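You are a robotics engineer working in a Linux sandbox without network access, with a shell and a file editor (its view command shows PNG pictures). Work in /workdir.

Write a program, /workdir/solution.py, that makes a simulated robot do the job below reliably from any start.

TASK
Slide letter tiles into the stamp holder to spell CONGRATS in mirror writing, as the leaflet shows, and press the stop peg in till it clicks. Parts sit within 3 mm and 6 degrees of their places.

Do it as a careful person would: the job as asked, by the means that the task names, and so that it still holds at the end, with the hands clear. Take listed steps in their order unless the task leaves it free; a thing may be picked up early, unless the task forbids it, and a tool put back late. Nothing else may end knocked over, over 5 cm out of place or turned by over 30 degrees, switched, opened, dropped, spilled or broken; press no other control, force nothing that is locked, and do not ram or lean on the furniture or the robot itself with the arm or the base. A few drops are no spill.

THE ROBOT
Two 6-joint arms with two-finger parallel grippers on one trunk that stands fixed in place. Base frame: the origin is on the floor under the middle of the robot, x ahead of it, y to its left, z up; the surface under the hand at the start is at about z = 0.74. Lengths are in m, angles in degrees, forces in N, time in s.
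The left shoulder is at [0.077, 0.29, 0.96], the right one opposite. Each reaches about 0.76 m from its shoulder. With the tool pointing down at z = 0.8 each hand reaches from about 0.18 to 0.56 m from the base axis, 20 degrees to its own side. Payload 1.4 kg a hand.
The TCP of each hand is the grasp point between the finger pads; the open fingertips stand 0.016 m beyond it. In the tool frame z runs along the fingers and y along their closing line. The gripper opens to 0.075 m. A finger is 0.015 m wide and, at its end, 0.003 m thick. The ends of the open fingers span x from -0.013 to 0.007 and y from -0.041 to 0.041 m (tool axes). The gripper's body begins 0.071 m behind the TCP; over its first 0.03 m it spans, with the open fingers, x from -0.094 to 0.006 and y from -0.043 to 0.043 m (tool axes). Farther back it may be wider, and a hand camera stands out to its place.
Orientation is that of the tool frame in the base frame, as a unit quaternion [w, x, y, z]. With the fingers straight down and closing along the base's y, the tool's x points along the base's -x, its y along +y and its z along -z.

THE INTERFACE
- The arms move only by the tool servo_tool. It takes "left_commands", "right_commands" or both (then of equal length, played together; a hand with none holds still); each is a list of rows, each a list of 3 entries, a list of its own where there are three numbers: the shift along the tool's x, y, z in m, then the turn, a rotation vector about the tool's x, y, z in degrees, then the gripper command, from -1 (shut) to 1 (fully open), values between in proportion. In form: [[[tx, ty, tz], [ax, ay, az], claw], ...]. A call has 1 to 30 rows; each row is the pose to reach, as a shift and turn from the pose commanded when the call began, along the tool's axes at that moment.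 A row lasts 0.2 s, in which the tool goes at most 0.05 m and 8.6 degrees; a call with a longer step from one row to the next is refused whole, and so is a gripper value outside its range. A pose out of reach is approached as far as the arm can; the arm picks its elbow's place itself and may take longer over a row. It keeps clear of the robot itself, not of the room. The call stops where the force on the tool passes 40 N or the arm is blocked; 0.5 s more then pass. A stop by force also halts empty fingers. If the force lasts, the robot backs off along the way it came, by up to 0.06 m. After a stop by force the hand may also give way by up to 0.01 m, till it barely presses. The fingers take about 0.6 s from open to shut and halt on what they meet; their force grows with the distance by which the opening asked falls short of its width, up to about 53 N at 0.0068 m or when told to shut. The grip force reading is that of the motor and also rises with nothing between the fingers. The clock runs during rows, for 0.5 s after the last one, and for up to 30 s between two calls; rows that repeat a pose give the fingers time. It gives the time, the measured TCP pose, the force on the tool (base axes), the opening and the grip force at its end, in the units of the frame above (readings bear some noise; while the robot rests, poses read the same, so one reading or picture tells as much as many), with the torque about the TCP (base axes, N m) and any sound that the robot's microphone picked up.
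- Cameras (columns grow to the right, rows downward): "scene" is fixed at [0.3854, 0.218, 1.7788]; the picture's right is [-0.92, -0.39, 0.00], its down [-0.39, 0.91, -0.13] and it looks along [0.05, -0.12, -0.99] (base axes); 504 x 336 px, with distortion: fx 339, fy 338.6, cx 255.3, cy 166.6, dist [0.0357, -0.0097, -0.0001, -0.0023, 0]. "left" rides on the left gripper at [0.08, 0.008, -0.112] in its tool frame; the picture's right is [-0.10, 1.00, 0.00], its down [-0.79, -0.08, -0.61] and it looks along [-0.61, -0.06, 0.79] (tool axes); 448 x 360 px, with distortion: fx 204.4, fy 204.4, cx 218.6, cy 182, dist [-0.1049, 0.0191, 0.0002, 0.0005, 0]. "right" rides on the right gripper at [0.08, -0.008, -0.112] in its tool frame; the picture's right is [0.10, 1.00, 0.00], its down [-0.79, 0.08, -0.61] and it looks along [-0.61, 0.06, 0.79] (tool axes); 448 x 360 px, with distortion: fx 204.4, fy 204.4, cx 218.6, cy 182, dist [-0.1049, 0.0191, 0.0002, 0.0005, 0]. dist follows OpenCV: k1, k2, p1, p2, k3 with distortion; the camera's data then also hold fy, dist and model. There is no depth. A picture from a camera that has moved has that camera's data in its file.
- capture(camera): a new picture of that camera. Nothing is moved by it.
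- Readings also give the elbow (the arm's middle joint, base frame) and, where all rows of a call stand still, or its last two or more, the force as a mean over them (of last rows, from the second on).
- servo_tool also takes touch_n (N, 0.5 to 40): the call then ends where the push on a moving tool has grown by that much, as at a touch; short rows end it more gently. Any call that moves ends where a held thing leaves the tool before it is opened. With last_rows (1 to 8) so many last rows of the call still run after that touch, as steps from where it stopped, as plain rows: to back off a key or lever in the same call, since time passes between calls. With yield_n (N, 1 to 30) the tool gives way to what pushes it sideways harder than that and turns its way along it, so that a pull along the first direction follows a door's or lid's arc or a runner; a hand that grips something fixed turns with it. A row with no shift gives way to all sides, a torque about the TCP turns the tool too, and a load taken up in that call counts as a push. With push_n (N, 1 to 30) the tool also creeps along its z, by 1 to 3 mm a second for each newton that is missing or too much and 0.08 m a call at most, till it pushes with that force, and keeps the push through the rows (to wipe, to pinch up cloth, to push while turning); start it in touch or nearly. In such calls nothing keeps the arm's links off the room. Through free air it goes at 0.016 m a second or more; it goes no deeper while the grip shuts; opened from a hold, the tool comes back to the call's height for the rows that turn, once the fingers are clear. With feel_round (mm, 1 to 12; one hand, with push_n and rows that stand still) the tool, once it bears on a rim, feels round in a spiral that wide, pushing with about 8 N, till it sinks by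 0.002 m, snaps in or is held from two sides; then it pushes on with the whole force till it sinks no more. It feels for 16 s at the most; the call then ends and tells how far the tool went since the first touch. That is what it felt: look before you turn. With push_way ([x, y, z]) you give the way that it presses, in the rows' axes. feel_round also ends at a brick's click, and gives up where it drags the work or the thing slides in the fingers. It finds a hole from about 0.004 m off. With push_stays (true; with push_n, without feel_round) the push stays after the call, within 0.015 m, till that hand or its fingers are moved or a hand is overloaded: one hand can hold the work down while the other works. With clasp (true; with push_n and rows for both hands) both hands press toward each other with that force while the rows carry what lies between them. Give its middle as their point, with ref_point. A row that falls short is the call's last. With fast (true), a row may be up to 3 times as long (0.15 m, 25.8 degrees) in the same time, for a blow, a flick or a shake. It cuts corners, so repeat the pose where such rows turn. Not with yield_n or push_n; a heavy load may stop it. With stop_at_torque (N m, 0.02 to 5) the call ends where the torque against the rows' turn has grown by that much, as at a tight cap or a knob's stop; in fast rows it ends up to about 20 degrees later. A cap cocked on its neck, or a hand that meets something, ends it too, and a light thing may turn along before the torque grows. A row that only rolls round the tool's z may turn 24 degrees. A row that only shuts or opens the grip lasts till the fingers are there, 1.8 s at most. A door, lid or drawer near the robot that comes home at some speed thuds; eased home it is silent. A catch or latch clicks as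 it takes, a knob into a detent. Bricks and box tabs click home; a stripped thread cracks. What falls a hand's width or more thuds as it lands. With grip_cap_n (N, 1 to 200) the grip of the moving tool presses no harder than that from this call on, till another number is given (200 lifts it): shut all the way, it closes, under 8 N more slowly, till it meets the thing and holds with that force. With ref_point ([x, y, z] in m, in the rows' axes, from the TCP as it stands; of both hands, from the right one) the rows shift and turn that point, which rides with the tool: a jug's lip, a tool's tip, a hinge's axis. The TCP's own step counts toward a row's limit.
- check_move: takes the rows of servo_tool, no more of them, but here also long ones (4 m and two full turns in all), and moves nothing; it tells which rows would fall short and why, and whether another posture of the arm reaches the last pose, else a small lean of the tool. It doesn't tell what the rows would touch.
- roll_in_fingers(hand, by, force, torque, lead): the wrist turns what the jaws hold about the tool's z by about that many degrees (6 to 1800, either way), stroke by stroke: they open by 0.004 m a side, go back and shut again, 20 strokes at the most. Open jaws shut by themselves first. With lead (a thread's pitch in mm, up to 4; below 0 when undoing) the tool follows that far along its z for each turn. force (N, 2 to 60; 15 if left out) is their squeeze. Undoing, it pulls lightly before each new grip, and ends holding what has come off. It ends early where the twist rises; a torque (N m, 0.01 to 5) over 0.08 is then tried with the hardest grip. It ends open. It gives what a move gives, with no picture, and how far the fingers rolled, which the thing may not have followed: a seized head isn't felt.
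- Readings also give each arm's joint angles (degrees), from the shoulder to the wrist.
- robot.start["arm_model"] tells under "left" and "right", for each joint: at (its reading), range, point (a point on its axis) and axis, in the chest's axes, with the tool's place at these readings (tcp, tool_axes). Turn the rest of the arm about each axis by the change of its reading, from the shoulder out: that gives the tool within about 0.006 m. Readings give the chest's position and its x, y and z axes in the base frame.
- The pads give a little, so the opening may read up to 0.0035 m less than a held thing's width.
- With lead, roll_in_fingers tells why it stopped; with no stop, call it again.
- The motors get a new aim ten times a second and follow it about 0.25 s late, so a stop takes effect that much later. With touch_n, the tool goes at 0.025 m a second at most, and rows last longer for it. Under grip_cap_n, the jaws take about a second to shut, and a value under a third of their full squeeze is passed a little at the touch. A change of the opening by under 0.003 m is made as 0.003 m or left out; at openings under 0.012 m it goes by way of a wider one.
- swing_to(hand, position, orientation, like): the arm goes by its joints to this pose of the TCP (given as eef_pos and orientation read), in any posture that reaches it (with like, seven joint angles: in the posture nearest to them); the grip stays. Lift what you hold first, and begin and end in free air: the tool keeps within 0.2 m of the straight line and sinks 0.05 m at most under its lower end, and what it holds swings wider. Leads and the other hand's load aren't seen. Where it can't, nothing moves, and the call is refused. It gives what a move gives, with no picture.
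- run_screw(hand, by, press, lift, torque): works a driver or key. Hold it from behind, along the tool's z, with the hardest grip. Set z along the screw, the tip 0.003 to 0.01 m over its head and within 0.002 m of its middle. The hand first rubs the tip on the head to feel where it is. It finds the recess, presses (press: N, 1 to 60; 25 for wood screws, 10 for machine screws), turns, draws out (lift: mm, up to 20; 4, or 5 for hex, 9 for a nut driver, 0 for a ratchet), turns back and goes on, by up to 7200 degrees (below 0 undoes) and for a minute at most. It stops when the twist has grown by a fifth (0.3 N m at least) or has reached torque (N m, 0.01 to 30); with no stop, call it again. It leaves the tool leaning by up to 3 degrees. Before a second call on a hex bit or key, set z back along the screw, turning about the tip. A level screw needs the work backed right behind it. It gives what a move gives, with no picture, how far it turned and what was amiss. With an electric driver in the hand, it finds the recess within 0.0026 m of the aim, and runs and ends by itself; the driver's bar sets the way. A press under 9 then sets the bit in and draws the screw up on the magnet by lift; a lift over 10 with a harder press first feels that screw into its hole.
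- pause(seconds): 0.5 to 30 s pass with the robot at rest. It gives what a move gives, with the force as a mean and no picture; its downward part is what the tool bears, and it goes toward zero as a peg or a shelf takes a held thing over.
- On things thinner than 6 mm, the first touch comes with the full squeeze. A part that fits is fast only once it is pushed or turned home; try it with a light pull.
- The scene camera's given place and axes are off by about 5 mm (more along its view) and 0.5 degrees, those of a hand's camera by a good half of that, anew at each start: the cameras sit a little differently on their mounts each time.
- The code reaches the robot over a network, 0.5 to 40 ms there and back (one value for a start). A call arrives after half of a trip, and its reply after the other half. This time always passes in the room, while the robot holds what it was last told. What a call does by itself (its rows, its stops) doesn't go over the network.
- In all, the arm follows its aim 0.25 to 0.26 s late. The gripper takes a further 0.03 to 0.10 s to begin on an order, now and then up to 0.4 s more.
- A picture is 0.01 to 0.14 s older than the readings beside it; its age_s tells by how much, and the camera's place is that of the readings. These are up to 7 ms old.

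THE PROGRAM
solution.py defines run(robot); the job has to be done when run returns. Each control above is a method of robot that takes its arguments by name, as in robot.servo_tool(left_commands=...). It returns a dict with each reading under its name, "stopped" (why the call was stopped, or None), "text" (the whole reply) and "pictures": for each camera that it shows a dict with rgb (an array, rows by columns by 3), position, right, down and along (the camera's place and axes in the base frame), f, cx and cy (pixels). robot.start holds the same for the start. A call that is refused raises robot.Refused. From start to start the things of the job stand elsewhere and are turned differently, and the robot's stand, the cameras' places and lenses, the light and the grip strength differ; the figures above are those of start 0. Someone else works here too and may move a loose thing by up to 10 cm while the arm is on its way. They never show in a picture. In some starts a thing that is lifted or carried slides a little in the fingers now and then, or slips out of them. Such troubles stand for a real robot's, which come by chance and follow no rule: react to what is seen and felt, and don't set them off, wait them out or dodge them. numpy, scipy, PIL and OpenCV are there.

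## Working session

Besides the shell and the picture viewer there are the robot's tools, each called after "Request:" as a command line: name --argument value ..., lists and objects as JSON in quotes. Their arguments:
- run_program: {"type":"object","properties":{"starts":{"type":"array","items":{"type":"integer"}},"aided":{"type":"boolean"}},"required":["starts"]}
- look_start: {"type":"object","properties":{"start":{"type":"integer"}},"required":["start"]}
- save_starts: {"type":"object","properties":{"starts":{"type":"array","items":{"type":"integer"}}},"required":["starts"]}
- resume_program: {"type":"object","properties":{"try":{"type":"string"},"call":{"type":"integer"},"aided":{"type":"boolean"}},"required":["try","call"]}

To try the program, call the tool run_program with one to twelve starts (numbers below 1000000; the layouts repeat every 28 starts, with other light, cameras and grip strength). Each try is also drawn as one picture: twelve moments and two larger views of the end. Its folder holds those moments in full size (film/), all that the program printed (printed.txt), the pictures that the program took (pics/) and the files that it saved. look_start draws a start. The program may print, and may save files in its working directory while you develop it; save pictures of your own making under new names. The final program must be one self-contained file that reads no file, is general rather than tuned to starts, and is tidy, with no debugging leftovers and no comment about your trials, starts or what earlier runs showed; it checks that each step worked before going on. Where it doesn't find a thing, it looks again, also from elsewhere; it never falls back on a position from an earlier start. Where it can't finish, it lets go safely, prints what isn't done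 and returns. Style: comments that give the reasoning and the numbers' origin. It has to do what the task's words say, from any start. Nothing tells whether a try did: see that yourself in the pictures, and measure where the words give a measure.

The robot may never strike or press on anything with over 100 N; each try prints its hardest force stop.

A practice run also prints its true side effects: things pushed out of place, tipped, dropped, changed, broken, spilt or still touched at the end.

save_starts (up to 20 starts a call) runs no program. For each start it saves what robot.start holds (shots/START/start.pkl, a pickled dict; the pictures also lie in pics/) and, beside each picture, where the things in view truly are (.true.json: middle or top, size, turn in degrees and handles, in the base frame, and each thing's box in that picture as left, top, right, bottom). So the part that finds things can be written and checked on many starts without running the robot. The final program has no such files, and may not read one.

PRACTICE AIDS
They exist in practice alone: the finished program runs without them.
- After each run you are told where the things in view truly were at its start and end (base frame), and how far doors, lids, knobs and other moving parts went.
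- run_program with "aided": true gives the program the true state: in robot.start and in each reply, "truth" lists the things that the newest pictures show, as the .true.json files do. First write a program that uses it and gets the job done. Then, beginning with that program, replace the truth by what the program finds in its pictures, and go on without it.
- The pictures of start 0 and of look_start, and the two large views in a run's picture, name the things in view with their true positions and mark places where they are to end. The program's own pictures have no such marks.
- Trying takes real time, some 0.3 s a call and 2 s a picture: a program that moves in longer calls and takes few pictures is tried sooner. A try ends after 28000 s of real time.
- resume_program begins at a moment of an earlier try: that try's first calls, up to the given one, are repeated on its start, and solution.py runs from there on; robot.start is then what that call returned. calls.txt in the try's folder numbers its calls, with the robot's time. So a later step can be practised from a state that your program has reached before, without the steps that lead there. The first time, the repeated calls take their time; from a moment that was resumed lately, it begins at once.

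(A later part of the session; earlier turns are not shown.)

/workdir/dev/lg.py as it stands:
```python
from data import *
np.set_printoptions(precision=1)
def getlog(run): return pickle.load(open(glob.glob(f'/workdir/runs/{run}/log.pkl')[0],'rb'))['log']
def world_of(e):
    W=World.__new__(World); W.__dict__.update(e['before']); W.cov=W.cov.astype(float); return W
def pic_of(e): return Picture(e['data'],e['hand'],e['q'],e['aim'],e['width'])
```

```bash
cd /workdir; cat dev/parts/e_plan.py
```

```text
# ------------------------------------------------------------------------- planning

NARROW, WIDE = 38, 54  # openings: 8 or 16 mm to spare on either side of a tile or the knob
SET_X = 104  # a tile is set down as near the bay's wide mouth as it stands safely
RUN_UP = 9  # the fingers come down this far behind a tile that they are to push
BACK = frame((0, 0, -35))  # the tool drawn back along its fingers
MIDDLE = np.array([400, 0, 0])  # both arms reach this easily
# The plate that the arms stand on, their feet, and the points of a hand that the robot
# keeps clear of these; fitted to what check_move allows.
TRUNK = Solid(box(-200, 163, -600, 600, 50, 120),
              *(prism(arc(60, y, 60, 60), 100, 300) for y in (-300, 300)))
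GUARD = np.vstack([ribs(FULL_WIDTH, 4), box(-93, 6, -63, 63, -70, -50),
                   box(-68, -20, -24, 24, -200, -100), box(72, 98, -10, 10, -132, -108)])
WRIST, WRIST_BULK = np.array([-TCP, -TCP - LINKS[4]]), 75  # its two motors, in tool axes


def trunk_gap(hand, q):
    """How far the robot itself takes a hand to be from its body; it goes by the readings."""
    return TRUNK.distance(apply(forward(hand, q), GUARD)).min(-1)


def raised(pose, height):
    return frame(np.multiply.outer(height, Z)) @ pose


def fingertips(yaw, tilt, lean, height):
    """Tool poses with the lowest part of the shut fingertips at this height over the origin."""
    poses = hanging((0, 0, 0), yaw, tilt, lean)
    corners = apply(poses, ribs(0, 2))
    lowest = corners[..., 2:] < corners[..., 2:].min(1, keepdims=True) + 0.5
    return frame(height * Z - (corners * lowest).sum(1) / lowest.sum(1)) @ poses


def grips(name):
    """Tool poses, in a thing's frame, that hold it; and a cost, least when nearly upright.

    The fingertips stay 8.5 mm above its underside, which is 4 mm clear of the bay's walls.
    """
    yaws, xs, heights = {"peg": (range(0, 360, 15), [0], (PIN + 8.5, PIN + 12.5)),
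                         "holder": ((0, 180), range(-80, 41, 20), [8.5])}.get(
                             name, (range(0, 360, 90), [0], [8.5]))
    yaw, tilt, x, height = combinations(yaws, range(-30, 51, 5), xs, heights)
    # The knob ends next to a tile, so the wedge of each finger is centred on it.
    shift = np.clip(2 - tilt / 10, -1, 2) * (name == "peg")
    poses = hanging(np.outer(x, X), yaw, tilt) @ frame(np.outer(shift, X) + (6 - TIP) * Z)
    lowest = apply(poses, finger(0))[..., 2].min(-1)
    cost = ((tilt - 5) / 35) ** 2 + np.abs(x) / 100 + (height - heights[0]) / 8
    return raised(poses, height - lowest), cost


def pushers():
    """Poses of the shut fingers against a tile's rear face, in its frame; and a cost.

    Side by side they push it squarely. Their tips ride just above the holder's lips. A
    flank that overhangs the tile bears on its top edge and tends to ride up over it.
    """
    yaw, tilt, lean = combinations(range(0, 360, 15), range(-30, 46, 15), range(-30, 31, 15))
    poses = fingertips(yaw, tilt, lean, 8)
    x, y, z = np.moveaxis(apply(poses, ribs(0, 77)), -1, 0)
    tips = apply(poses, ribs(0, 2)[ribs(0, 2)[:, 2] == TIP])[..., 0].min(1)
    x[z > TILE_TOP] = np.inf
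    front = x < x.min(1, keepdims=True) + 1
    poses[:, 0, 3] += HALF - x.min(1)
    poses[:, 1, 3] -= (y * front).sum(1) / front.sum(1)
    overhang = np.arctan2(np.maximum(tips - x.min(1), 0), TILE_TOP - 8)
    askew = 2 * np.sin(np.radians(yaw)) ** 2 + ((tilt - 5) / 45) ** 2 + (lean / 30) ** 2
    return poses, askew + 8 * np.sin(overhang) ** 2


PUSHERS = pushers()


class Trouble(Exception):
    """A step cannot be done, or did not go as planned."""


class Planner:
    """Chooses poses of a hand, by reach and by clearance from what the world holds."""

    def __init__(self, world):
        self.world, self.vacated, self.block, self.wall = world, [], None, None
        self.random, self.doubt = np.random.default_rng(0), 0

    def resting(self):
        """The poses of the things that no hand holds."""
        world = self.world
        return {name: world.pose(name) for name in world.places if world.carrier(name) not in SIDE}

    def obstacles(self, skip):
        things = self.resting()
        if self.world.carrier("peg") == "room":
            self.block = frame((*things["peg"][:2, 3], 0))
        solids = [(SOLIDS[name], pose) for name, pose in things.items() if name not in skip]
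        return solids + [(BLOCK, self.block)] * (self.block is not None)

    def room_at(self, spots, skip):
        """How far spots on the table are from all things."""
        return np.min([solid.distance(apply(inv(pose), spots * (1, 1, 0) + 2 * Z))
                       for solid, pose in self.obstacles(skip)], 0)

    def ground(self):
        """Points of the table where things of the job stand or stood."""
        points = [apply(pose, SOLIDS[name].corners if name == "holder" else np.zeros((1, 3)))
                  for name, pose in self.resting().items()]
        return np.vstack(self.vacated + points)[:, :2]

    def beyond(self, points, robot=True):
        """How far points lie outside the area that these, and the robot's front, span."""
        front = [(60, 300), (60, -300), (400, 130), (400, -130)] * robot
        fence = ConvexHull([*self.ground(), *front]).equations
        return (points[..., :2] @ fence[:, :2].T + fence[:, 2]).max(-1)

    def clearance(self, tools, width, held=None, skip=()):
        """The least gap between the hand, with what it holds, and anything else."""
        parts = [*gripper(width), CAMERA]
        if held:
            parts.append(apply(self.world.local(held), SOLIDS[held].corners))
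        hand = Solid(*parts)
        points = apply(tools, hand.corners)
        # Outside that area stand the walls and the leaflet, which leans back by 20 degrees.
        gap = np.minimum(points[..., 2], 40 + 0.36 * points[..., 2] - self.beyond(points)).min(-1)
        out, wall = self.wall
        bulk = np.hstack([points @ out, apply(tools, WRIST) @ out + WRIST_BULK]).max(-1)
        gap = np.minimum(gap, wall - bulk)
        for solid, pose in self.obstacles(skip):
            local = inv(pose) @ tools
            near = norm(local[:, :2, 3]) < 300
            if near.any():
                gaps = hand.distance(apply(inv(local[near]), solid.corners)), solid.distance(apply(local[near], hand.corners))
                gap[near] = np.minimum(gap[near], np.hstack(gaps).min(-1))
        return gap

    def strain(self, hand, tools, spare=2):
        """How near to its limits the arm is at each pose; inf out of reach."""
        q = self.world.joints(hand, tools)
        short = norm(self.world.tool(hand, q)[..., :3, 3] - tools[..., :3, 3])
        least = np.minimum(slack(q), trunk_gap(hand, q) - 4)
        return np.where((least > spare) & (short < 1), 3 * np.exp(-np.abs(least) / 12), np.inf)

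    def cost(self, hand, tools, width, skip, spare=2):
        """The same with the nearness of obstacles added; inf without that many mm to spare."""
        cost = self.strain(hand, tools, spare)
        reached = np.isfinite(cost)
        if reached.any():
            gap = self.clearance(tools[reached], width, skip=skip)
            cost[reached] += np.where(gap > spare, 3 * np.exp(-np.abs(gap) / 4), np.inf)
        return cost

    def blind(self, hand, tools, name):
        """From which of these poses the robot's plate hides a thing."""
        cameras = (tools @ self.world.lens(hand))[..., :3, 3]
        return PLATE.entry(self.world.pose(name)[:3, 3] + PINCH, cameras, 6) < 1

    def choose(self, costs):
        """The hand and index of the least cost, or None. After failures, chance has a say."""
        costs = {hand: cost + self.doubt * self.random.random(cost.shape) for hand, cost in costs.items()}
        hand = min(costs, key=lambda hand: costs[hand].min())
        return (hand, costs[hand].argmin()) if np.isfinite(costs[hand].min()) else None

    def line(self, hand, q, tool, step):
        """Joint angles that take the TCP straight to a pose; the joints share the turn evenly."""
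        world = self.world
        start, end = world.tool(hand, q)[:3, 3], world.joints(hand, tool)
        n = int(max(norm(tool[:3, 3] - start) / step, np.abs(end - q).max() / step * 3.5)) + 1
        poses = world.tool(hand, np.linspace(q, end, n + 1)[1:])
        poses[:, :3, 3] = np.linspace(start, tool[:3, 3], n + 1)[1:]
        return np.clip(world.joints(hand, poses), LOW, HIGH)

    def route(self, hand, q, tool, width):
        """The lowest way up, across and down to a pose that keeps 14 mm clear, or else the best."""
        start, held, routes = self.world.tool(hand, q), self.world.held(hand), []
        for height, inwards in itertools.product((0, 70, 95, 130, 180), (0, 0.5)):
            up, over = (raised(pose, max(0, height - pose[2, 3])) for pose in (start, tool))
            half = self.world.tool(hand, (self.world.joints(hand, up) + self.world.joints(hand, over)) / 2)
            half[:3, 3] = (up + over)[:3, 3] / 2
            half[:2, 3] += inwards * (MIDDLE - half[:3, 3])[:2]
            legs = [q[None]]
            for pose in (up, half, over, tool):
                legs.append(self.line(hand, legs[-1][-1], pose, 20))
            across = np.vstack([legs[1][-1], *legs[2:4]])
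            gap = self.clearance(self.world.tool(hand, across), width, held)
            gap = min(gap.min(), trunk_gap(hand, across).min())
            # Short waits at the corners keep them from being cut when the path is smoothed.
            path = [legs[1], [legs[1][-1]] * 2, *legs[2:4], [legs[3][-1]] * 2, legs[4]]
            routes.append((gap - height / 100 - inwards, np.vstack(path)))
            if gap > 14:
                break
        return max(routes, key=lambda route: route[0])[1]

    def seats(self, name):
        """Where a thing goes into the holder, in the holder's frame, each way round that will do."""
        if name == "peg":
            return frame((HOLE, 0, FLOOR - PIN), np.outer(range(0, 360, 15), Z))
        return frame((SET_X, 0, FLOOR), np.outer((0, 180) if name in REVERSIBLE else (0,), Z))

    def seating(self, hand, name, holds, spare=2):
        """The cost of seating a thing, each way round (rows), with each of these grips.

        A picture tells depth poorly, so the camera had better not look across the slot.
        """
        seats = self.seats(name)[:, None]
        sight = unit((seats @ holds @ self.world.lens(hand) - seats)[..., :3, 3])
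        tools = self.world.pose("holder") @ seats @ holds
        shut, opened = (self.cost(hand, tools, width, [name], spare) for width in (2 * HALF, NARROW))
        return np.maximum(shut, opened) + 2 * sight[..., 1] ** 2

    def grip(self, name):
        """The hand and grip to take a thing with, best one that can seat it too; or None."""
        holds, own = grips(name)
        tools, costs = self.world.pose(name) @ holds, {}
        above = raised(tools, 30)
        detour = np.inf if name == "peg" else 6  # the peg cannot be stood down on the way
        for hand in SIDE:
            costs[hand] = own + self.cost(hand, tools, NARROW, [name])
            costs[hand] += np.minimum(self.seating(hand, name, holds).min(0), detour)
            costs[hand] += 4 * (self.blind(hand, tools, name) | self.blind(hand, above, name))
            costs[hand][np.isinf(self.strain(hand, above, -2))] = np.inf
        choice = self.choose(costs)
        return choice and (choice[0], holds[choice[1]])

    def stopover(self, hand, name):
        """Where to stand a held tile down so that the next grip can seat it."""
        holds, own = grips(name)
        x, y, yaw = self.random.uniform((200, -350, 0), (620, 350, 360), (6000, 3)).T
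        poses = frame(np.transpose([x, y, 0 * x]), np.outer(yaw, Z))
        poses = poses[(self.room_at(poses[:, :3, 3], [name]) > 36) & (self.beyond(poses[:, :3, 3], False) < 0)][:250]
        cost = self.cost(hand, poses @ inv(self.world.local(name)), NARROW, [name])
        later = {other: own + self.seating(other, name, holds).min(0) for other in SIDE}
        rough = cost + np.min([(later[other] + self.strain(other, poses[:, None] @ holds)).min(1) for other in SIDE], 0)
        best = np.argsort(rough)[:20]
        cost = cost[best] + np.min([(later[other] + self.cost(other, poses[best, None] @ holds, NARROW, [name])).min(1)
                                    for other in SIDE], 0)
        if np.isinf(cost).all():
            raise Trouble(f"no place was found to take {name} from anew")
        return poses[best[cost.argmin()]]

    def way_in(self, name):
        """The way to drag a tile towards the middle that crowds other things least."""
        place = self.world.pose(name)[:3, 3]
        angle, length = combinations(range(-75, 76, 15), (25, 45, 70, 95))
        ways = turn(Z, angle)[:, :3, :3] @ unit(MIDDLE - place) * length[:, None]
        room = self.room_at(place + np.linspace(ways / 4, ways, 7), [name])
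        # Its foot sweeps 20 mm round its middle, and open fingers need 36 mm at the end.
        lacks = 23 - room.min(0), 36 - room[-1], self.beyond(place + ways, False) - 5
        crowding = (30, 3, 10) @ np.maximum(lacks, 0)
        return ways[np.argmin(norm(place + ways - MIDDLE) + crowding)]

    def poise(self, name, spot, way):
        """The hand, and its pose with the shut fingertips on a spot, that can go this way."""
        yaw, tilt, lean = combinations(range(0, 360, 15), range(-40, 61, 10), range(-50, 51, 10))
        tools = frame(spot) @ fingertips(yaw, tilt, lean, 0)
        stations = [tools @ BACK, *(frame(t * way) @ tools for t in (0, 0.5, 1))]
        choice = self.choose({
            hand: np.max([self.cost(hand, poses, 0, [name]) for poses in stations], 0)
            + 3 * self.blind(hand, tools @ BACK, name) + (tilt**2 + lean**2) / 40**2 for hand in SIDE})
        if not choice:
            raise Trouble(f"{name} is out of reach")
        return choice[0], tools[choice[1]]

    def overlook(self, hand, q, name):
        """A pose, not far from these joint angles, that shows a thing from steeply above."""
        spot = self.world.pose(name)[:3, 3] + PINCH
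        yaw, tilt, lean, x, z = combinations(range(0, 360, 15), range(-30, 46, 15),
                                             range(-30, 31, 15), (0, 40), (65, 105))
        tools = hanging(spot, yaw, tilt, lean) @ frame(-np.transpose([x, 0 * x, z]))
        sight = (tools @ self.world.lens(hand))[:, :3, 3] - spot
        cost = self.cost(hand, tools, WIDE, []) + norm(self.world.joints(hand, tools) - q) / 60
        cost += 6 * (1 - unit(sight)[:, 2]) + norm(sight) / 100
        choice = self.choose({hand: np.where(self.blind(hand, tools, name), np.inf, cost)})
        if not choice:
            raise Trouble(f"{name} cannot be looked at")
        return tools[choice[1]]

    def pushing(self, hand, holder, start, name, skip):
        """The cost of each pusher, for sliding a tile from this x to its place."""
        poses, own = PUSHERS
        ends = [holder @ frame((x, 0, FLOOR)) @ poses for x in (start + RUN_UP, PLACES[name] - 4)]
        return own + np.max([self.cost(hand, end, 0, skip) for end in ends], 0)

    def push(self, name):
        """The hand and pusher that slide a tile from where it is to its place."""
        holder, start = self.world.pose("holder"), self.world.local(name)[0, 3]
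        choice = self.choose({hand: self.pushing(hand, holder, start, name, [name, "holder"])
                              for hand in SIDE})
        if not choice:
            raise Trouble(f"no hand can push {name} home")
        return choice[0], PUSHERS[0][choice[1]]

    def hardship(self, holder):
        """The cost of the hardest part of loading the holder, if it stood at this pose."""
        skip = ["holder", *self.world.loaded()]
        costs = [min(self.pushing(hand, holder, SET_X, WORD[0], skip).min() for hand in SIDE)]
        for name in (WORD[-1], "peg"):
            holds, own = grips(name)
            tools = holder @ self.seats(name)[0] @ holds
            costs.append(min((own + self.cost(hand, tools, NARROW, skip)).min() for hand in SIDE))
        self.costs = costs
        return max(costs)

    def haul(self, goal):
        """The hand and grip to draw the holder to a pose with; None if the way is not free."""
        now, (holds, own) = self.world.pose("holder"), grips("holder")
        skip = ["holder", *self.world.loaded()]
        others = np.vstack([apply(pose, solid.corners) for solid, pose in self.obstacles(skip)])
        way = frame(np.linspace(0, (goal - now)[:3, 3], 9)[1:]) @ now
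        corners, (out, wall) = apply(goal, HOLDER.corners), self.wall
        # Towards the robot its end may go 60 mm past the outermost thing: at the worst it
        # then overhangs the table's edge by a quarter of its length.
        if (HOLDER.distance(apply(inv(way), others)).min() < 6 or (corners @ out).max() > wall - 5
                or self.beyond(corners).max() > 20 or self.beyond(corners, False).max() > 60):
            return None
        stations = (now, ["holder"]), (way[3], skip), (goal, skip)
        choice = self.choose({
            hand: np.max([self.cost(hand, pose @ holds, FULL_WIDTH, some)
                          for pose, some in stations], 0) + own for hand in SIDE})
        return choice and (choice[0], holds[choice[1]])

    def handier(self):
        """A pose nearby where an awkward holder is much easier to load; or None."""
        now, best = self.world.pose("holder"), None
        least = min(self.hardship(now), 100) - 1.5
        for length, angle in itertools.product((35, 70, 105, 140), range(0, 360, 15)):
            goal = frame(length * turn(Z, angle)[:3, 0]) @ now
            if (least > 2.5 or best is not None) and self.haul(goal):
                cost = self.hardship(goal) + length / 150
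                if cost < least:
                    least, best = cost, goal
        return best

    def sight(self, picture, tools, spots):
        """The chance that a tile at each spot would be read from each of these tool poses."""
        lens = self.world.lens(picture.hand)
        cameras, local = tools @ lens, apply(inv(tools), spots)
        chance = np.clip((picture.detail(cameras[:, None], spots) - 0.25) / 0.25, 0, 0.9)
        chance *= picture.shows(apply(inv(lens), local), 25)
        chance[chance > 0] *= picture.gripper.entry(lens[:3, 3], local[chance > 0], 10) > 1
        for row, camera in zip(chance, cameras):
            row[row > 0] *= PLATE.entry(camera[:3, 3], spots[row > 0], 6) > 1
        return chance

    def view(self, picture, spots, weights):
        """The safe pose, of many drawn by chance, that shows most of these spots; and its worth."""
        hand = picture.hand
        x, y, z, yaw, tilt, lean = self.random.uniform((200, -400, 70, -110, -25, -25), (700, 400, 160, 110, 35, 25), (2000, 6)).T
        yaw += np.degrees(np.arctan2(y - shoulder(hand)[1], x))
        tools = hanging(np.transpose([x, y, z]), yaw, tilt, lean)
        tools = tools[(self.strain(hand, tools) < 1.5) & (self.beyond(tools[:, :3, 3]) < 20)]
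        worth = np.concatenate([self.sight(picture, some, spots) @ weights for some in np.array_split(tools, 20)])
        best = np.argsort(-worth)[:100]
        worth = np.where(self.clearance(tools[best], WIDE) > 15, worth[best], -1)
        return worth.max(), hand, tools[best[worth.argmax()]]
```

```bash
cd /workdir; cat dev/parts/d_world.py
```

```text
# ------------------------------------------------------------- what is believed true

# How an arm's true pose differs from its readings: the usual value and the spread
# of each part, from fits to pictures taken over the whole workspace.
ARM_ERRORS = {
    "base": ((0, 0, 0, 0, -0.6, 0), (10, 3, 3, 0.3, 0.4, 0.3)),  # the arm's foot, moved and tipped
    "offset": ((0, 0, 0, 0, 0, 0), (1, 3, 3, 3, 2.5, 3)),  # the joints' zeros
    "sag": ((0, 0.045, 0.04, 0.5, 0.8, 0), (0, 0.04, 0.08, 0.3, 0.4, 0)),  # degrees per N m of weight
    "play": ((0.19, 0.08, 0.06, 0.07, 0.11, 0.08), (0.08,) * 6),  # the link trails its motor
    "mount": ((0, 0, 0, 0, 0, 0), (3, 3, 3, 0.4, 0.4, 0.4)),  # the camera on the hand
    "swell": ((0, -0.4, 0, 0, 0, 0), (0.1, 0.3, 0, 0, 0, 0)),  # px by which pink and teal spread
    "rest": ((0, 0, 0, 0, 0, 0), (0.08, 0.1, 0.12, 0.15, 0.15, 0.15)),  # holds only nearby
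}
# A joint stops this far short of its command (measured on slow steps).
FRICTION = np.array([0.3, 1.4, 1.1, 0.75, 0.75, 0.9])
SEEN = 0.58  # of a thing's edges must be found; where it truly is, 0.7 or more are


def flat(shift, angle):
    """The spread of a thing that lies flat on something."""
    return np.array([shift, shift, 0, 0, 0, angle], float)


class World:
    """An iterated Kalman filter over both arms' errors and all things' poses.

    A thing's pose is its last stated place, in its carrier's frame (the room, the holder
    or a hand), times a small correction that is part of the state.
    """

    def __init__(self, start):
        keys = [*itertools.product(SIDE, ARM_ERRORS), *SOLIDS]
        self.slot = {key: slice(6 * i, 6 * i + 6) for i, key in enumerate(keys)}
        self.x = np.zeros(6 * len(keys))
        self.cov = np.zeros((len(self.x),) * 2)
        self.mounts, self.last_view, self.places = {}, {}, {}
        for hand in SIDE:
            for part, (usual, spread) in ARM_ERRORS.items():
                self.x[self.slot[hand, part]] = usual
                self.loosen((hand, part), spread)
            data = start["pictures"][hand]
            axes = Rotation.from_matrix(np.transpose([data["right"], data["down"], data["along"]]))
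            camera = frame(room(data["position"]), axes.as_rotvec(degrees=True))
            self.mounts[hand] = inv(forward(hand, read_joints(hand, start))) @ camera

    def loosen(self, key, spread):
        """Add doubt: six spreads, or rows of six that each are one way of erring."""
        ways = np.diag(spread) if np.ndim(spread) == 1 else spread
        self.cov[self.slot[key], self.slot[key]] += ways.T @ ways

    def put(self, name, pose, spread, carrier="room"):
        """State a thing's place anew and forget what was known of it."""
        self.places[name] = carrier, pose
        self.x[self.slot[name]] = self.cov[self.slot[name]] = self.cov[:, self.slot[name]] = 0
        self.loosen(name, spread)

    def shake(self, name, shift, angle):
        """Allow that a thing has slid and turned: on what it lies on, or between the jaws."""
        if self.carrier(name) not in SIDE:
            return self.loosen(name, flat(shift, angle))
        # Along the line of sight only its size would tell, and that misleads by 2 mm;
        # so it is taken to slide mostly across that line.
        back = inv(self.local(name))
        normal, sight = back[:3, 1], unit((back @ self.lens(self.carrier(name)))[:3, 3] - PINCH)
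        across = unit(np.cross(normal, sight))
        shifts = shift * across, shift / 5 * np.cross(normal, across), np.radians(angle) * np.cross(PINCH, normal)
        return self.loosen(name, np.hstack([shifts, np.outer((0, 0, angle), normal)]))

    def touch(self, name, hand, q, aim, height):
        """Learn from a held thing's resting at a height; this tells how far off it is."""
        def lowest(x):
            return apply(self.pose(name, self.tool(hand, q, aim, x), x), SOLIDS[name].corners)[..., 2].min(-1) - 0.3

        slope = (lowest(self.x + 1e-3 * np.eye(len(self.x))) - lowest(self.x)) / 1e-3
        gain = self.cov @ slope / (slope @ self.cov @ slope + 0.5**2)
        self.x += gain * (height - lowest(self.x))
        self.cov -= np.outer(gain, slope @ self.cov)

    def loaded(self):
        return [name for name in self.places if self.carrier(name) == "holder"]

    def held(self, hand):
        return next((name for name in self.places if self.carrier(name) == hand), None)

    def carrier(self, name):
        return self.places[name][0] if name in self.places else None

    def moved(self, key, x=None):
        x = (self.x if x is None else x)[..., self.slot[key]]
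        return frame(x[..., :3], x[..., 3:])

    def local(self, name, x=None):
        """A thing's pose in its carrier's frame."""
        return self.places[name][1] @ self.moved(name, x)

    def pose(self, name, tool=None, x=None):
        """A thing's pose in the room; for a held thing, give the tool's."""
        carrier, pose = self.carrier(name), self.local(name, x)
        if carrier == "holder":
            return self.pose("holder", x=x) @ pose
        return pose if carrier == "room" else tool @ pose

    def bias(self, hand, q, trail, x):
        """True minus read joint angles; trail (-1 to 1) is the side the play lies on."""
        offset, sag, play, rest = (x[..., self.slot[hand, part]]
                                   for part in ("offset", "sag", "play", "rest"))
        return offset + sag * load(q) + play * trail + rest

    def base(self, hand, x=None):
        return frame(shoulder(hand)) @ self.moved((hand, "base"), x) @ frame(-shoulder(hand))

    def tool(self, hand, q, aim=None, x=None):
        """The tool's true pose when the joints read q and are commanded to aim."""
        trail = 0 if aim is None else np.clip((q - aim) / FRICTION, -1, 1)
        true = q + self.bias(hand, q, trail, self.x if x is None else x)
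        return self.base(hand, x) @ forward(hand, true)

    def joints(self, hand, tool):
        """What the joints read when the tool truly has this pose."""
        offset = self.x[self.slot[hand, "offset"]]
        true = backward(hand, inv(self.base(hand)) @ tool, LOW[2] + max(offset[2], -4))
        return true - self.bias(hand, true - offset, 0, self.x)

    def lens(self, hand, x=None):
        """The camera's pose in the tool's frame."""
        return self.mounts[hand] @ self.moved((hand, "mount"), x)

    def camera(self, picture):
        return self.tool(picture.hand, picture.q, picture.aim) @ self.lens(picture.hand)

    def in_camera(self, picture, x):
        """The poses of all things in the camera's frame, for one state or many."""
        tool = self.tool(picture.hand, picture.q, picture.aim, x)
        back = inv(tool @ self.lens(picture.hand, x))
        return {name: back @ self.pose(name, tool, x) for name in self.places
                if self.carrier(name) in ("room", "holder", picture.hand)}

    def linearise(self, picture, points):
        """For each thing's points: their pixels, and how these change with the state."""
        free = np.flatnonzero(self.cov.diagonal())
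        poses = self.in_camera(picture, np.vstack([self.x, self.x + 1e-3 * np.eye(len(self.x))[free]]))
        result = {}
        for name, some in points.items():
            pixels = picture.project(apply(poses[name], some))
            slopes = np.zeros(pixels.shape[1:] + self.x.shape)
            slopes[..., free] = np.moveaxis(pixels[1:] - pixels[0], 0, -1) / 1e-3
            result[name] = pixels[0], slopes
        return result

    def fit(self, picture, prior, marks, noise):
        """Move the state to suit the marks; gives the new covariance.

        A thing's marks are points of it, directions in the picture, the pixels found for
        them, which count only along those directions, and which swell each is subject to.
        Neighbouring marks err alike, so those of one thing weigh no more than ten together.
        """
        gain, swell = np.eye(len(prior)), self.slot[picture.hand, "swell"]
        if not marks:
            self.x = prior.copy()
        for _ in range(3 if marks else 0):
            rows, misses, weights = [], [], []
            linear = self.linearise(picture, {name: m[0] for name, m in marks.items()})
            for name, (pixels, slopes) in linear.items():
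                _, normals, found, swells = marks[name]
                rows.append(np.einsum("na,nak->nk", normals, slopes))
                rows[-1][:, swell] = swells
                misses.append(((found - pixels) * normals).sum(1) - swells @ self.x[swell])
                weights.append(np.full(len(found), min(1, 10 / len(found)) / noise**2))
            rows, misses, weights = map(np.concatenate, (rows, misses, weights))
            wanted, trust = misses + rows @ (self.x - prior), np.ones(len(misses))
            for _ in range(4):  # stray marks lose their weight
                weighted = rows.T * (weights * trust)
                gain = inv(np.eye(len(prior)) + self.cov @ weighted @ rows)
                step = gain @ self.cov @ (weighted @ wanted)
                trust = 1 / (1 + ((wanted - rows @ step) / (1.5 * noise)) ** 2)
            self.x = prior + step
        cov = gain @ self.cov
        return (cov + cov.T) / 2

    def recognise(self, picture):
        """Read loose tiles and the peg. One that isn't where it was believed is put anew."""
        camera, marks = self.camera(picture), {}
        readings = [picture.read_tile(camera, blob) for blob in picture.blobs("pink")]
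        readings += [picture.read_peg(camera, blob) for blob in picture.blobs("teal")]
        # What shows in the slot or in the hand is no loose thing, whatever it reads as.
        screens = [(ROW if name == "holder" else SOLIDS[name], inv(camera @ pose))
                   for name, pose in self.in_camera(picture, self.x).items()
                   if name in ("holder", self.held(picture.hand))]
        for name, pose, _ in sorted(filter(None, readings), key=lambda r: -r[2]):
            ray = np.array([camera[:3, 3], pose[:3, 3] + 9 * Z])
            if (name in marks or self.carrier(name) not in (None, "room")
                    or any(solid.entry(*apply(back, ray)) < 1 for solid, back in screens)):
                continue
            points = level([(10, 0), (0, 10), (-10, 0), (0, -10)], LETTER_Z)
            agrees = name in self.places
            if agrees:
                period = 1e-3 if name == "peg" else 180 if name in REVERSIBLE else 360
                angle = heading(inv(pose) @ self.pose(name))
                pose = pose @ turn(Z, period * round(angle / period))
                agrees = abs(angle - period * round(angle / period)) < 20
            found = picture.project(apply(inv(camera) @ pose, points))
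            if agrees:
                pixels, slopes = self.linearise(picture, {name: points})[name]
                miss, slope = (found - pixels).mean(0), slopes.mean(0)
                agrees = miss @ np.linalg.solve(slope @ self.cov @ slope.T + np.eye(2), miss) < 20
            if not agrees:
                self.put(name, pose, flat(60, 0 if name == "peg" else 20))
            marks[name] = (np.repeat(points, 2, 0), np.tile(np.eye(2), (4, 1)),
                           np.repeat(found, 2, 0), np.zeros((8, 6)))
        return marks

    def entry(self, poses, name, points, other, swell):
        """Where the camera's rays through a thing's points enter another thing."""
        back = inv(poses[other])
        return SOLIDS[other].entry(back[:3, 3], apply(back @ poses[name], points), swell)

    def unhidden(self, picture, poses, name, points):
        """Which of a thing's points neither the robot nor another thing hides."""
        lens, held = self.lens(picture.hand), self.carrier(name) == picture.hand
        keep = picture.shows(apply(poses[name], points))
        keep &= picture.gripper.entry(lens[:3, 3], apply(lens @ poses[name], points), -0.5 if held else 3) > 1
        camera = self.camera(picture)
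        keep &= PLATE.entry(camera[:3, 3], apply(camera @ poses[name], points)) > 1
        for other in poses.keys() - {name} if keep.any() else ():
            keep &= self.entry(poses, name, points, other, 1 if name == "holder" else -0.7) > 1
        return keep

    def outline(self, picture, name, poses):
        """A thing's edges that should show, by kind: middles, and spans that keep it to one side."""
        solid, eye = SOLIDS[name], inv(poses[name])[:3, 3]
        kinds = {{"holder": "metal", "peg": "teal"}.get(name, "pink"): EDGES[name]}
        if name in GLYPHS:
            # Seen close and from low down, the raised letter's flanks mislead; the top's rim doesn't.
            low = norm(eye) < 170 and eye[2] - TILE_TOP < 0.65 * norm(eye - TILE_TOP * Z)
            kinds.update({"crease": TILE_RIM} if low else {"ink": GLYPH_LINES[name]})
        for kind, (points, spans) in kinds.items():
            across = unit(np.cross(spans, points - eye))
            outer, inner = (np.isfinite(solid.entry(eye, points + s * across)) for s in (0.2, -0.2))
            sign = np.where(outer, -1, 1)[:, None]
            if kind in ("pink", "teal"):  # colour shows only the silhouette
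                keep = outer != inner
            else:
                keep = (solid.entry(eye, points, -0.1) > 0.999) & (outer & inner | (kind != "crease"))
            points, spans, across = points[keep], (sign * spans)[keep], (sign * across)[keep]
            keep = self.unhidden(picture, poses, name, points)
            for other in poses.keys() & GLYPHS.keys() - {name} if kind == "pink" else ():
                keep &= np.isinf(self.entry(poses, name, points + 2 * across, other, 0))  # pink on pink
            if keep.any():
                yield kind, points[keep], spans[keep]

    def trace(self, picture, name, poses, reach):
        """Find a thing's edges: its marks, and how many were looked for.

        First the whole outline is shifted, by up to reach px, to where it suits best.
        """
        offsets = np.arange(-reach - 4, reach + 4.1, STEP)
        found = []
        for kind, points, spans in self.outline(picture, name, poses):
            pixels, a, b = (picture.project(apply(poses[name], points + s * spans)) for s in (0, -0.5, 0.5))
            normals = unit(b - a)[:, ::-1] * (1, -1)
            strength = picture.responses(kind, pixels, b - a, normals, offsets)
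            swells = np.tile([kind == "pink", kind == "teal", 0, 0, 0, 0], (len(points), 1))
            found.append([v[norm(spans) * norm(b - a) > 3] for v in (points, pixels, normals, strength, swells)])
        if sum(len(some[0]) for some in found) < 8:
            return None, 0
        points, pixels, normals, strength, swells = map(np.concatenate, zip(*found))
        n = np.arange(len(points))
        shifts = np.mgrid[-reach:reach + 0.1:0.5, -reach:reach + 0.1:0.5].reshape(2, -1).T
        shifts = shifts[norm(shifts) <= reach]
        votes = np.tanh(strength / 3)[n, np.round((shifts @ normals.T - offsets[0]) / STEP).astype(int)]
        votes = votes @ (1 / ((normals @ normals.T) ** 4).sum(1))  # each direction counts alike
        shift = shifts[np.argmax(votes * (1 - 0.15 * (norm(shifts) / (reach + 1)) ** 2))]
        away = offsets - (normals @ shift)[:, None]
        k = np.where(np.abs(away) < 1.8, strength, -np.inf).argmax(1)
        before, peak, after = strength[n, k - 1], strength[n, k], strength[n, k + 1]
        good = (peak > 1) & (peak >= before) & (peak >= after)
        # Edges are found in any clutter, so the colour must suit as well. But of the
        # held peg, little more than its top may show, and the hand's shadow blackens that.
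        if name != "holder" and (name != "peg" or self.carrier(name) not in SIDE):
            core = CORE + PIN * Z * (name == "peg")
            core = apply(poses[name], core[self.unhidden(picture, poses, name, core)])
            good &= picture.tint(name, picture.project(core) + shift) > 1
        offset = offsets[k] + STEP / 2 * (after - before) / np.maximum(2 * peak - before - after, 1e-6)
        return [v[good] for v in (points, normals, pixels + normals * offset[:, None], swells)], len(points)

    def update(self, picture):
        """Learn from a picture. Gives, for each thing in view, the share of its edges found."""
        hand = picture.hand
        # What is left of an arm's error fades over some 20 degrees of travel or 2 of strain.
        now = np.append(picture.q, 10 * (picture.aim - picture.q) * (np.abs(picture.aim - picture.q) > 2 * FRICTION))
        kept = 0.9 * np.exp(-norm(now - self.last_view.get(hand, now)) / 20)
        self.last_view[hand], rest = now, self.slot[hand, "rest"]
        self.x[rest] *= kept
        self.cov[rest] *= kept
        self.cov[:, rest] *= kept
        self.loosen((hand, "rest"), np.sqrt(1 - kept**2) * np.array(ARM_ERRORS["rest"][1]))

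        self.loosen((hand, "swell"), (0.05, 0.15, 0, 0, 0, 0))
        if self.held(hand):  # it may slide; but a picture tells its turn less well than the grip does
            self.shake(self.held(hand), 0.3, 0.15)

        read = self.recognise(picture)
        prior = self.x.copy()
        cov = self.fit(picture, prior, read, 1.5)
        poses = self.in_camera(picture, self.x)
        near = [name for name, pose in poses.items() if picture.shows(apply(pose, SOLIDS[name].corners)).any()
                and norm(pose[:3, 3]) < 450]
        reach = {}
        for name, (_, slopes) in self.linearise(picture, {name: np.zeros((1, 3)) for name in near}).items():
            reach[name] = min(2 + round(2.5 * np.sqrt(np.trace(slopes[0] @ cov @ slopes[0].T))), 12)
        shares = {}
        for first in (True, False, False):
            marks = {}
            for name in near:
                some, sought = self.trace(picture, name, poses, reach[name] if first else 0)
                if sought:
                    shares[name] = len(some[0]) / sought
                    if shares[name] > 0.5:
                        marks[name] = some
            if marks:
                cov = self.fit(picture, prior, marks, 0.5)
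                poses = self.in_camera(picture, self.x)
        self.cov = cov
        return shares

    def try_out(self, name, poses, spread, carrier, pictures):
        """Put a thing at that pose where most of its edges are found; gives their share."""
        shares = []
        for pose in poses:
            self.put(name, pose, spread, carrier)
            traces = [self.trace(p, name, self.in_camera(p, self.x), 3) for p in pictures
                      if p.detail(self.camera(p), self.pose(name)[:3, 3]) > 0.25]
            found = sum(len(marks[0]) for marks, _ in traces if marks)
            shares.append(found / sum(sought + 5 for _, sought in traces) if found else 0)
        self.put(name, poses[np.argmax(shares)], spread, carrier)
        self.tried = shares
        return max(shares)

    def find_in_holder(self, picture, name):
        """Put a tile where it shows best along the slot, or the peg in its hole; gives the share."""
        if name == "peg":
            poses = frame([(HOLE, 0, FLOOR - PIN)])
            return self.try_out(name, poses, (0.2, 0.2, 3, 0, 0, 0), "holder", [picture])
        poses = frame(np.outer(np.arange(PLACES[name], END, 3), X) + FLOOR * Z)
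        return self.try_out(name, poses, (2, 0.5, 0, 0, 0, 2), "holder", [picture])

    def ground_views(self, pictures, spots, detail):
        """For each picture: which of a grid of spots it shows, and the log brightness's slope."""
        for picture in pictures:
            camera, lens = self.camera(picture), self.lens(picture.hand)
            points = apply(inv(camera), spots)
            seen = picture.shows(points) & (picture.detail(camera, spots) > detail)
            seen[seen] = picture.gripper.entry(lens[:3, 3], apply(lens, points[seen]), 5) > 1
            dx, dy = np.gradient(np.log(picture.sample(picture.light, picture.project(points)) + 12))
            yield seen, dx + 1j * dy

    def find_wall(self, pictures, inside):
        """The line beyond these points where the table darkens most: its normal and distance."""
        cell, fall, cover = 6, 0, 1
        spots = np.moveaxis(np.mgrid[0:1000:cell, -700:700:cell, 0:1][..., 0], 0, -1) + 0.0
        for seen, slope in self.ground_views(pictures, spots, 0.08):
            fall, cover = fall - seen * slope / (np.abs(slope) + 0.5), cover + seen
        lines = []
        for out in turn(Z, np.arange(-120, 121))[:, :3, 0]:
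            first = (inside @ out[:2]).max()
            steps = np.floor((spots @ out - first) / cell).astype(int)
            near = (steps >= 0) & (steps < 50)
            sums = np.bincount(steps[near], (fall / cover * (out @ (1, -1j, 0))).real[near], 50)
            sums = ndimage.gaussian_filter1d(sums, 1.5)
            lines.append((sums.max(), out, first + cell * (sums.argmax() + 0.5)))
        self.lines = lines
        return max(lines, key=lambda line: line[0])[1:]

    def find_holder(self, pictures):
        """Put the holder where its edges suit the pictures best; gives the share found."""
        cell, half, edges, cover = 2, 60, 0, 2
        spots = np.moveaxis(np.mgrid[0:900:cell, -600:600:cell, 20:21][..., 0], 0, -1) + 0.0
        for seen, slope in self.ground_views(pictures, spots, 0.25):
            # Squaring makes an edge the same whichever side is the brighter.
            edges, cover = edges + seen * slope**2 / (np.abs(slope)**2 + 0.03**2), cover + seen
        # What lies at another height smears out, and is taken off with the wider blur.
        edges = ndimage.gaussian_filter(edges / cover, 0.8) - ndimage.gaussian_filter(edges / cover, 4)
        edges = edges.astype(np.complex64)[..., None].view(np.float32)
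        points, spans = pieces([line * m for line in HALF_LINES[:3:2] for m in (1, MIRROR)], cell)
        best, yaws = np.full(np.subtract(edges.shape[:2], 2 * half), -np.inf), 0
        for yaw in range(0, 360, 2):
            pattern = np.zeros((2 * half + 1, 2 * half + 1, 1), np.complex64)
            i, j = np.round(apply(turn(Z, yaw), points)[:, :2] / cell + half).astype(int).T
            # The few cross edges count thrice: they tell it from the table's long ones.
            across = unit(spans)[:, :2] @ (1j, -1)
            pattern[i, j, 0] = across**2 * np.exp(2j * np.radians(yaw)) * (1 + 2 * across.real**2)
            score = cv2.matchTemplate(edges, pattern.view(np.float32), cv2.TM_CCORR)
            best, yaws = np.maximum(best, score), np.where(score > best, yaw, yaws)
        poses = []
        for _ in range(5):
            i, j = np.unravel_index(best.argmax(), best.shape)
            best[max(i - 5, 0):i + 6, max(j - 5, 0):j + 6] = -np.inf
            poses += [frame(spots[i + half, j + half] * (1, 1, 0), (yaws[i, j] + flip) * Z)
                      for flip in (0, 180)]
        return self.try_out("holder", poses, flat(4, 2), "room", pictures)
```

```bash
cd /workdir; cat dev/show.py; python dev/show.py 027_start7 814 824 834 2>&1 | tail -3; ls dev/m.png
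```

```text
from lg import *
import cv2
# usage: show.py run n1 n2 ...   draws the sought edges of the named thing (green: found, red: missed)
def panel(e,sc=5,half=45,name=None):
    W=world_of(e); P=pic_of(e); sh=W.update(P); name=name or e['name']
    poses=W.in_camera(P,W.x); rgb=np.asarray(e['data']['rgb'],np.uint8)[...,::-1]
    c=P.project(apply(poses[name],np.array([[0,0,10.]])))[0] if name in poses else P.size/2
    M=np.array([[-sc,0,sc*(half+c[0])],[0,-sc,sc*(half+c[1])]],float)
    raw=cv2.warpAffine(rgb,M,(2*half*sc,2*half*sc),flags=cv2.INTER_CUBIC); im=raw.copy()
    def dot(p,col,r=2):
        for u in p: cv2.circle(im,tuple(np.round(M@[*u,1]).astype(int)),r,col,-1)
    for n in poses:
        for kind,pts,sp in W.outline(P,n,poses): dot(P.project(apply(poses[n],pts)),(0,0,255) if n==name else (0,128,255),3 if n==name else 2)
        m,s=W.trace(P,n,poses,0)
        if s: dot(m[2],(0,255,0))
    cv2.putText(im,f"{e['n']} {e['where']} {name} {sh.get(name,-1):.2f}",(4,16),0,0.55,(0,255,255),1)
    return np.vstack([raw,im])
if __name__=='__main__':
    ims=[]
    for a in sys.argv[1:]:
        if '_' in a: L={e['n']:e for e in getlog(a) if e['kind']=='snap'}
        else: ims.append(panel(L[int(a)]))
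    cv2.imwrite('/workdir/dev/m.png',np.hstack(ims))
dev/m.png
```

View /workdir/dev/m.png

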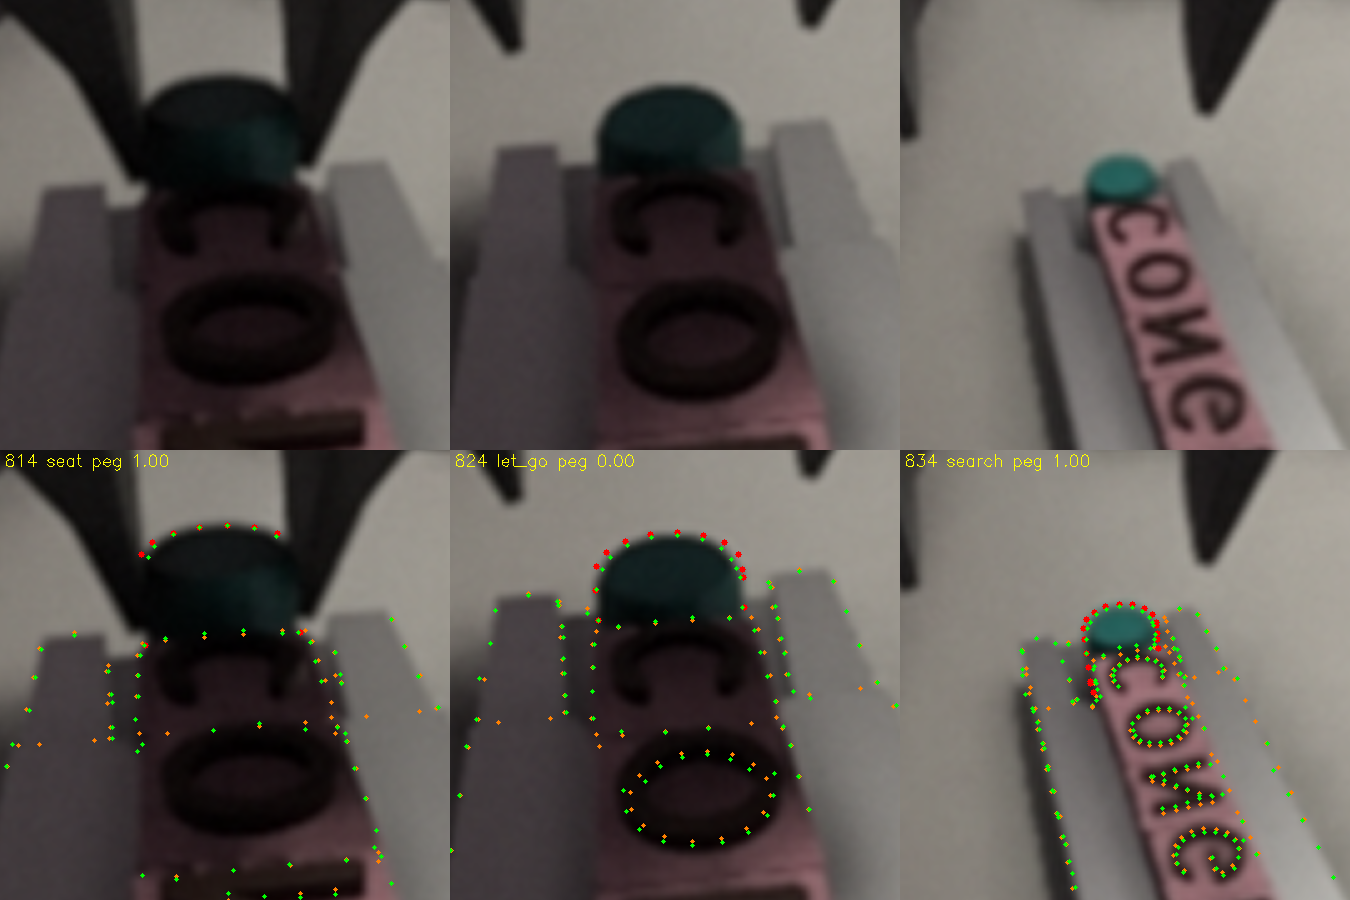

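```bash
cd /workdir; cat dev/parts/c_picture.py
```

```text
# ------------------------------------------------------------------------- pictures


def templates():
    """Every letter at every 5 degrees, as a zero-mean unit pattern within the top face."""
    grid = np.arange(-10, 11.0)
    spots = np.stack(np.meshgrid(grid, grid, [0], indexing="ij"), -1).reshape(-1, 3)
    disc = norm(spots) < 10.5
    turned = apply(turn(-Z, YAWS), spots[disc])[..., None, :2]
    patterns = []
    for lines in GLYPHS.values():
        dots = pieces(lines, 0.7)[0]
        ink = np.clip((STROKE / 2 - norm(turned - dots).min(-1)) / 2 + 0.5, 0, 1)
        patterns.append(unit(ink - ink.mean(-1, keepdims=True)))
    return disc, np.array(patterns)


YAWS = np.arange(0, 360, 5.0)
DISC, TEMPLATES = templates()
STEP = 0.25  # px between the samples across an edge
BEARINGS = np.array(arc(0, 0, 1, 1, 0, 157.5))


class Picture:
    """One picture of a hand camera, and the arm's state as it was taken."""

    def __init__(self, data, hand, q, aim, width):
        self.hand, self.q, self.aim, self.gripper = hand, q, aim, Solid(*gripper(width))
        self.focal = np.array([data["f"], data["fy"]])
        self.centre = np.array([data["cx"], data["cy"]])
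        self.lens = np.array(data["dist"], float)
        rgb = np.asarray(data["rgb"], np.float32)
        self.size = np.array(rgb.shape[1::-1])
        # The brightest unsaturated pixels are the grey table; they give the colour cast.
        bright = rgb.mean(2)
        grey = (bright < 245) & (np.ptp(rgb, axis=2) < 0.3 * bright)
        grey &= bright >= np.percentile(bright[grey], 70) if grey.any() else False
        if grey.any():
            rgb = rgb / np.median(rgb[grey] / bright[grey][:, None], 0)
        self.light = rgb.mean(2)
        self.red, self.blue = rgb[..., 0] - rgb[..., 1], rgb[..., 2] - rgb[..., 1]

    def project(self, points):
        """Pixels of points in the camera's frame. The lens model holds up to r2 = 3.5."""
        xy = points[..., :2] / np.maximum(points[..., 2:], 1)
        r2 = np.minimum((xy * xy).sum(-1, keepdims=True), 3.5)
        k1, k2, p1, p2, k3 = self.lens
        bent = xy * (1 + r2 * (k1 + r2 * (k2 + r2 * k3)))
        bent += 2 * xy.prod(-1, keepdims=True) * (p1, p2) + (r2 + 2 * xy * xy) * (p2, p1)
        return bent * self.focal + self.centre

    def shows(self, points, margin=5):
        pixels = self.project(points)
        return (points[..., 2] > 30) & ((pixels > margin) & (pixels < self.size - margin)).all(-1)

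    def meet(self, camera, pixel, z):
        """Where the ray through a pixel meets the height z; None if it points up."""
        flat = ((pixel - self.centre) / self.focal).reshape(1, 1, 2)
        ray = camera[:3, :3] @ np.append(cv2.undistortPoints(flat, np.eye(3), self.lens), 1)
        return camera[:3, 3] + ray * (z - camera[2, 3]) / ray[2] if ray[2] < -0.1 else None

    def sample(self, image, pixels):
        return ndimage.map_coordinates(image, [pixels[..., 1], pixels[..., 0]], order=1,
                                       mode="nearest")

    def blobs(self, colour):
        """The pixels of each patch of "pink" or "teal" that lies wholly in the picture."""
        red, blue, light = (cv2.GaussianBlur(c, (0, 0), 0.8)
                            for c in (self.red, self.blue, self.light + 8))
        # Tiles are a third redder than green; wood is so too, but lacks their blue.
        mask = (red > 0.15 * light) & (blue > 0) if colour == "pink" else red < -0.3 * light
        mask = ndimage.binary_fill_holes(ndimage.binary_closing(mask))
        count, labels, stats, _ = cv2.connectedComponentsWithStats(mask.astype(np.uint8))
        return [np.argwhere(labels == k)[:, ::-1] for k in range(1, count)
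                if 30 < stats[k, 4] < 9000 and (stats[k, :2] > 2).all()
                and (stats[k, :2] + stats[k, 2:4] < self.size - 2).all()]

    def misfit(self, camera, blob, solid, poses):
        """How badly a blob's widths in eight directions suit the solid at each pose.

        Size counts less than shape, as it goes with the camera's uncertain height.
        """
        seen = np.ptp(blob @ BEARINGS.T, axis=0) + 3  # the colour test trims 3 px off
        due = np.ptp(self.project(apply(inv(camera) @ poses, solid.corners)) @ BEARINGS.T, axis=-2)
        ratio = np.log(seen / np.maximum(due, 1))
        return np.hypot(ratio.std(-1), ratio.mean(-1) / 3)

    def detail(self, camera, point):
        """Pixels per mm on a level surface at a point, the foreshortened way."""
        ray = camera[..., :3, 3] - point
        return self.focal[0] * ray[..., 2] / norm(ray) ** 2

    def read_tile(self, camera, blob):
        """A pink blob's letter, pose and score; None unless it reads beyond doubt."""
        middle = self.meet(camera, blob.mean(0), 9)
        if middle is None or self.detail(camera, middle) < 0.28:
            return None
        middle[2] = 0
        # The outline tells the foot's direction, which an O alone would not.
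        misfit = self.misfit(camera, blob, TILE, frame(middle) @ turn(Z, YAWS))
        if misfit.min() > 0.08:
            return None
        grid = np.arange(-13, 14.0)
        spots = middle + np.stack(np.meshgrid(grid, grid, [LETTER_Z], indexing="ij"), -1)
        top = self.sample(self.light, self.project(apply(inv(camera), spots[:, :, 0])))
        windows = np.lib.stride_tricks.sliding_window_view(-top, (21, 21)).reshape(49, -1)[:, DISC]
        match = TEMPLATES @ unit(windows - windows.mean(1, keepdims=True)).T
        score = match - 2.5 * (misfit - misfit.min())[:, None]
        letter, yaw, shift = np.unravel_index(score.argmax(), score.shape)
        lead = score.max() - np.delete(score, letter, 0).max()
        pose = frame(middle + (shift // 7 - 3, shift % 7 - 3, 0), YAWS[yaw] * Z)
        # Drawings on the leaflet and half-hidden tiles score up to 0.7.
        return (list(GLYPHS)[letter], pose, score.max()) if score.max() > 0.72 and lead > 0.06 else None

    def read_peg(self, camera, blob):
        """The same for a teal blob. The peg is told from its drawings by the wood round it."""
        middle = self.meet(camera, blob.mean(0), FLOOR + KNOB)
        if middle is None or self.detail(camera, middle) < 0.28:
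            return None
        pose = frame((*middle[:2], FLOOR - PIN))
        ring = self.project(apply(inv(camera) @ pose, level(arc(0, 0, 16, 16), PIN)))
        wood = np.mean(self.sample(self.red - self.blue, ring) > 0.25 * self.sample(self.light, ring))
        return ("peg", pose, wood) if wood > 0.4 and self.misfit(camera, blob, PEG, pose) < 0.12 else None

    def tint(self, name, pixels):
        """How well the colour at these pixels suits a tile, or the peg; 1 will do.

        Tiles measure 0.3, half of that in glare, and the peg -0.5.
        """
        share = self.sample(self.red, pixels).sum() / (np.sum(self.sample(self.light, pixels) + 8) + 1)
        return share / (-0.2 if name == "peg" else 0.12)

    def responses(self, kind, pixels, spans, normals, offsets):
        """How clearly an edge of this kind lies at each offset along each normal; 1 will do.

        Contrast is taken relative to the light there, so that shadows do not matter.
        """
        along = np.linspace(-0.35, 0.35, 5)[:, None] * spans[:, None, None]
        spots = pixels[:, None, None] + offsets[:, None, None] * normals[:, None, None] + along
        light = self.sample(self.light, spots).mean(2)

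        def slope(profile, sigma, order):
            return ndimage.gaussian_filter1d(profile, sigma / STEP, 1, order, mode="nearest") / STEP**order

        ambient = light.mean(1, keepdims=True) + 12
        if kind == "metal":  # shiny: a step either way, or a thin line
            return np.hypot(slope(light, 0.6, 1), 1.3 * slope(light, 0.75, 2)) / ambient / 0.025
        if kind == "ink":
            return slope(light, 1.0, 2) / ambient / 0.04
        if kind == "crease":
            return np.abs(slope(light, 0.7, 1)) / ambient / 0.04
        # A coloured thing's outline. In the hand's shadow, brightness tells more than colour.
        colour = self.sample(self.red, spots).mean(2) * (1 if kind == "pink" else -1)
        fading = np.maximum(-slope(colour, 0.7, 1), 0)
        return np.hypot(fading / 0.03, slope(light, 0.7, 1) / 0.06) / ambient
```

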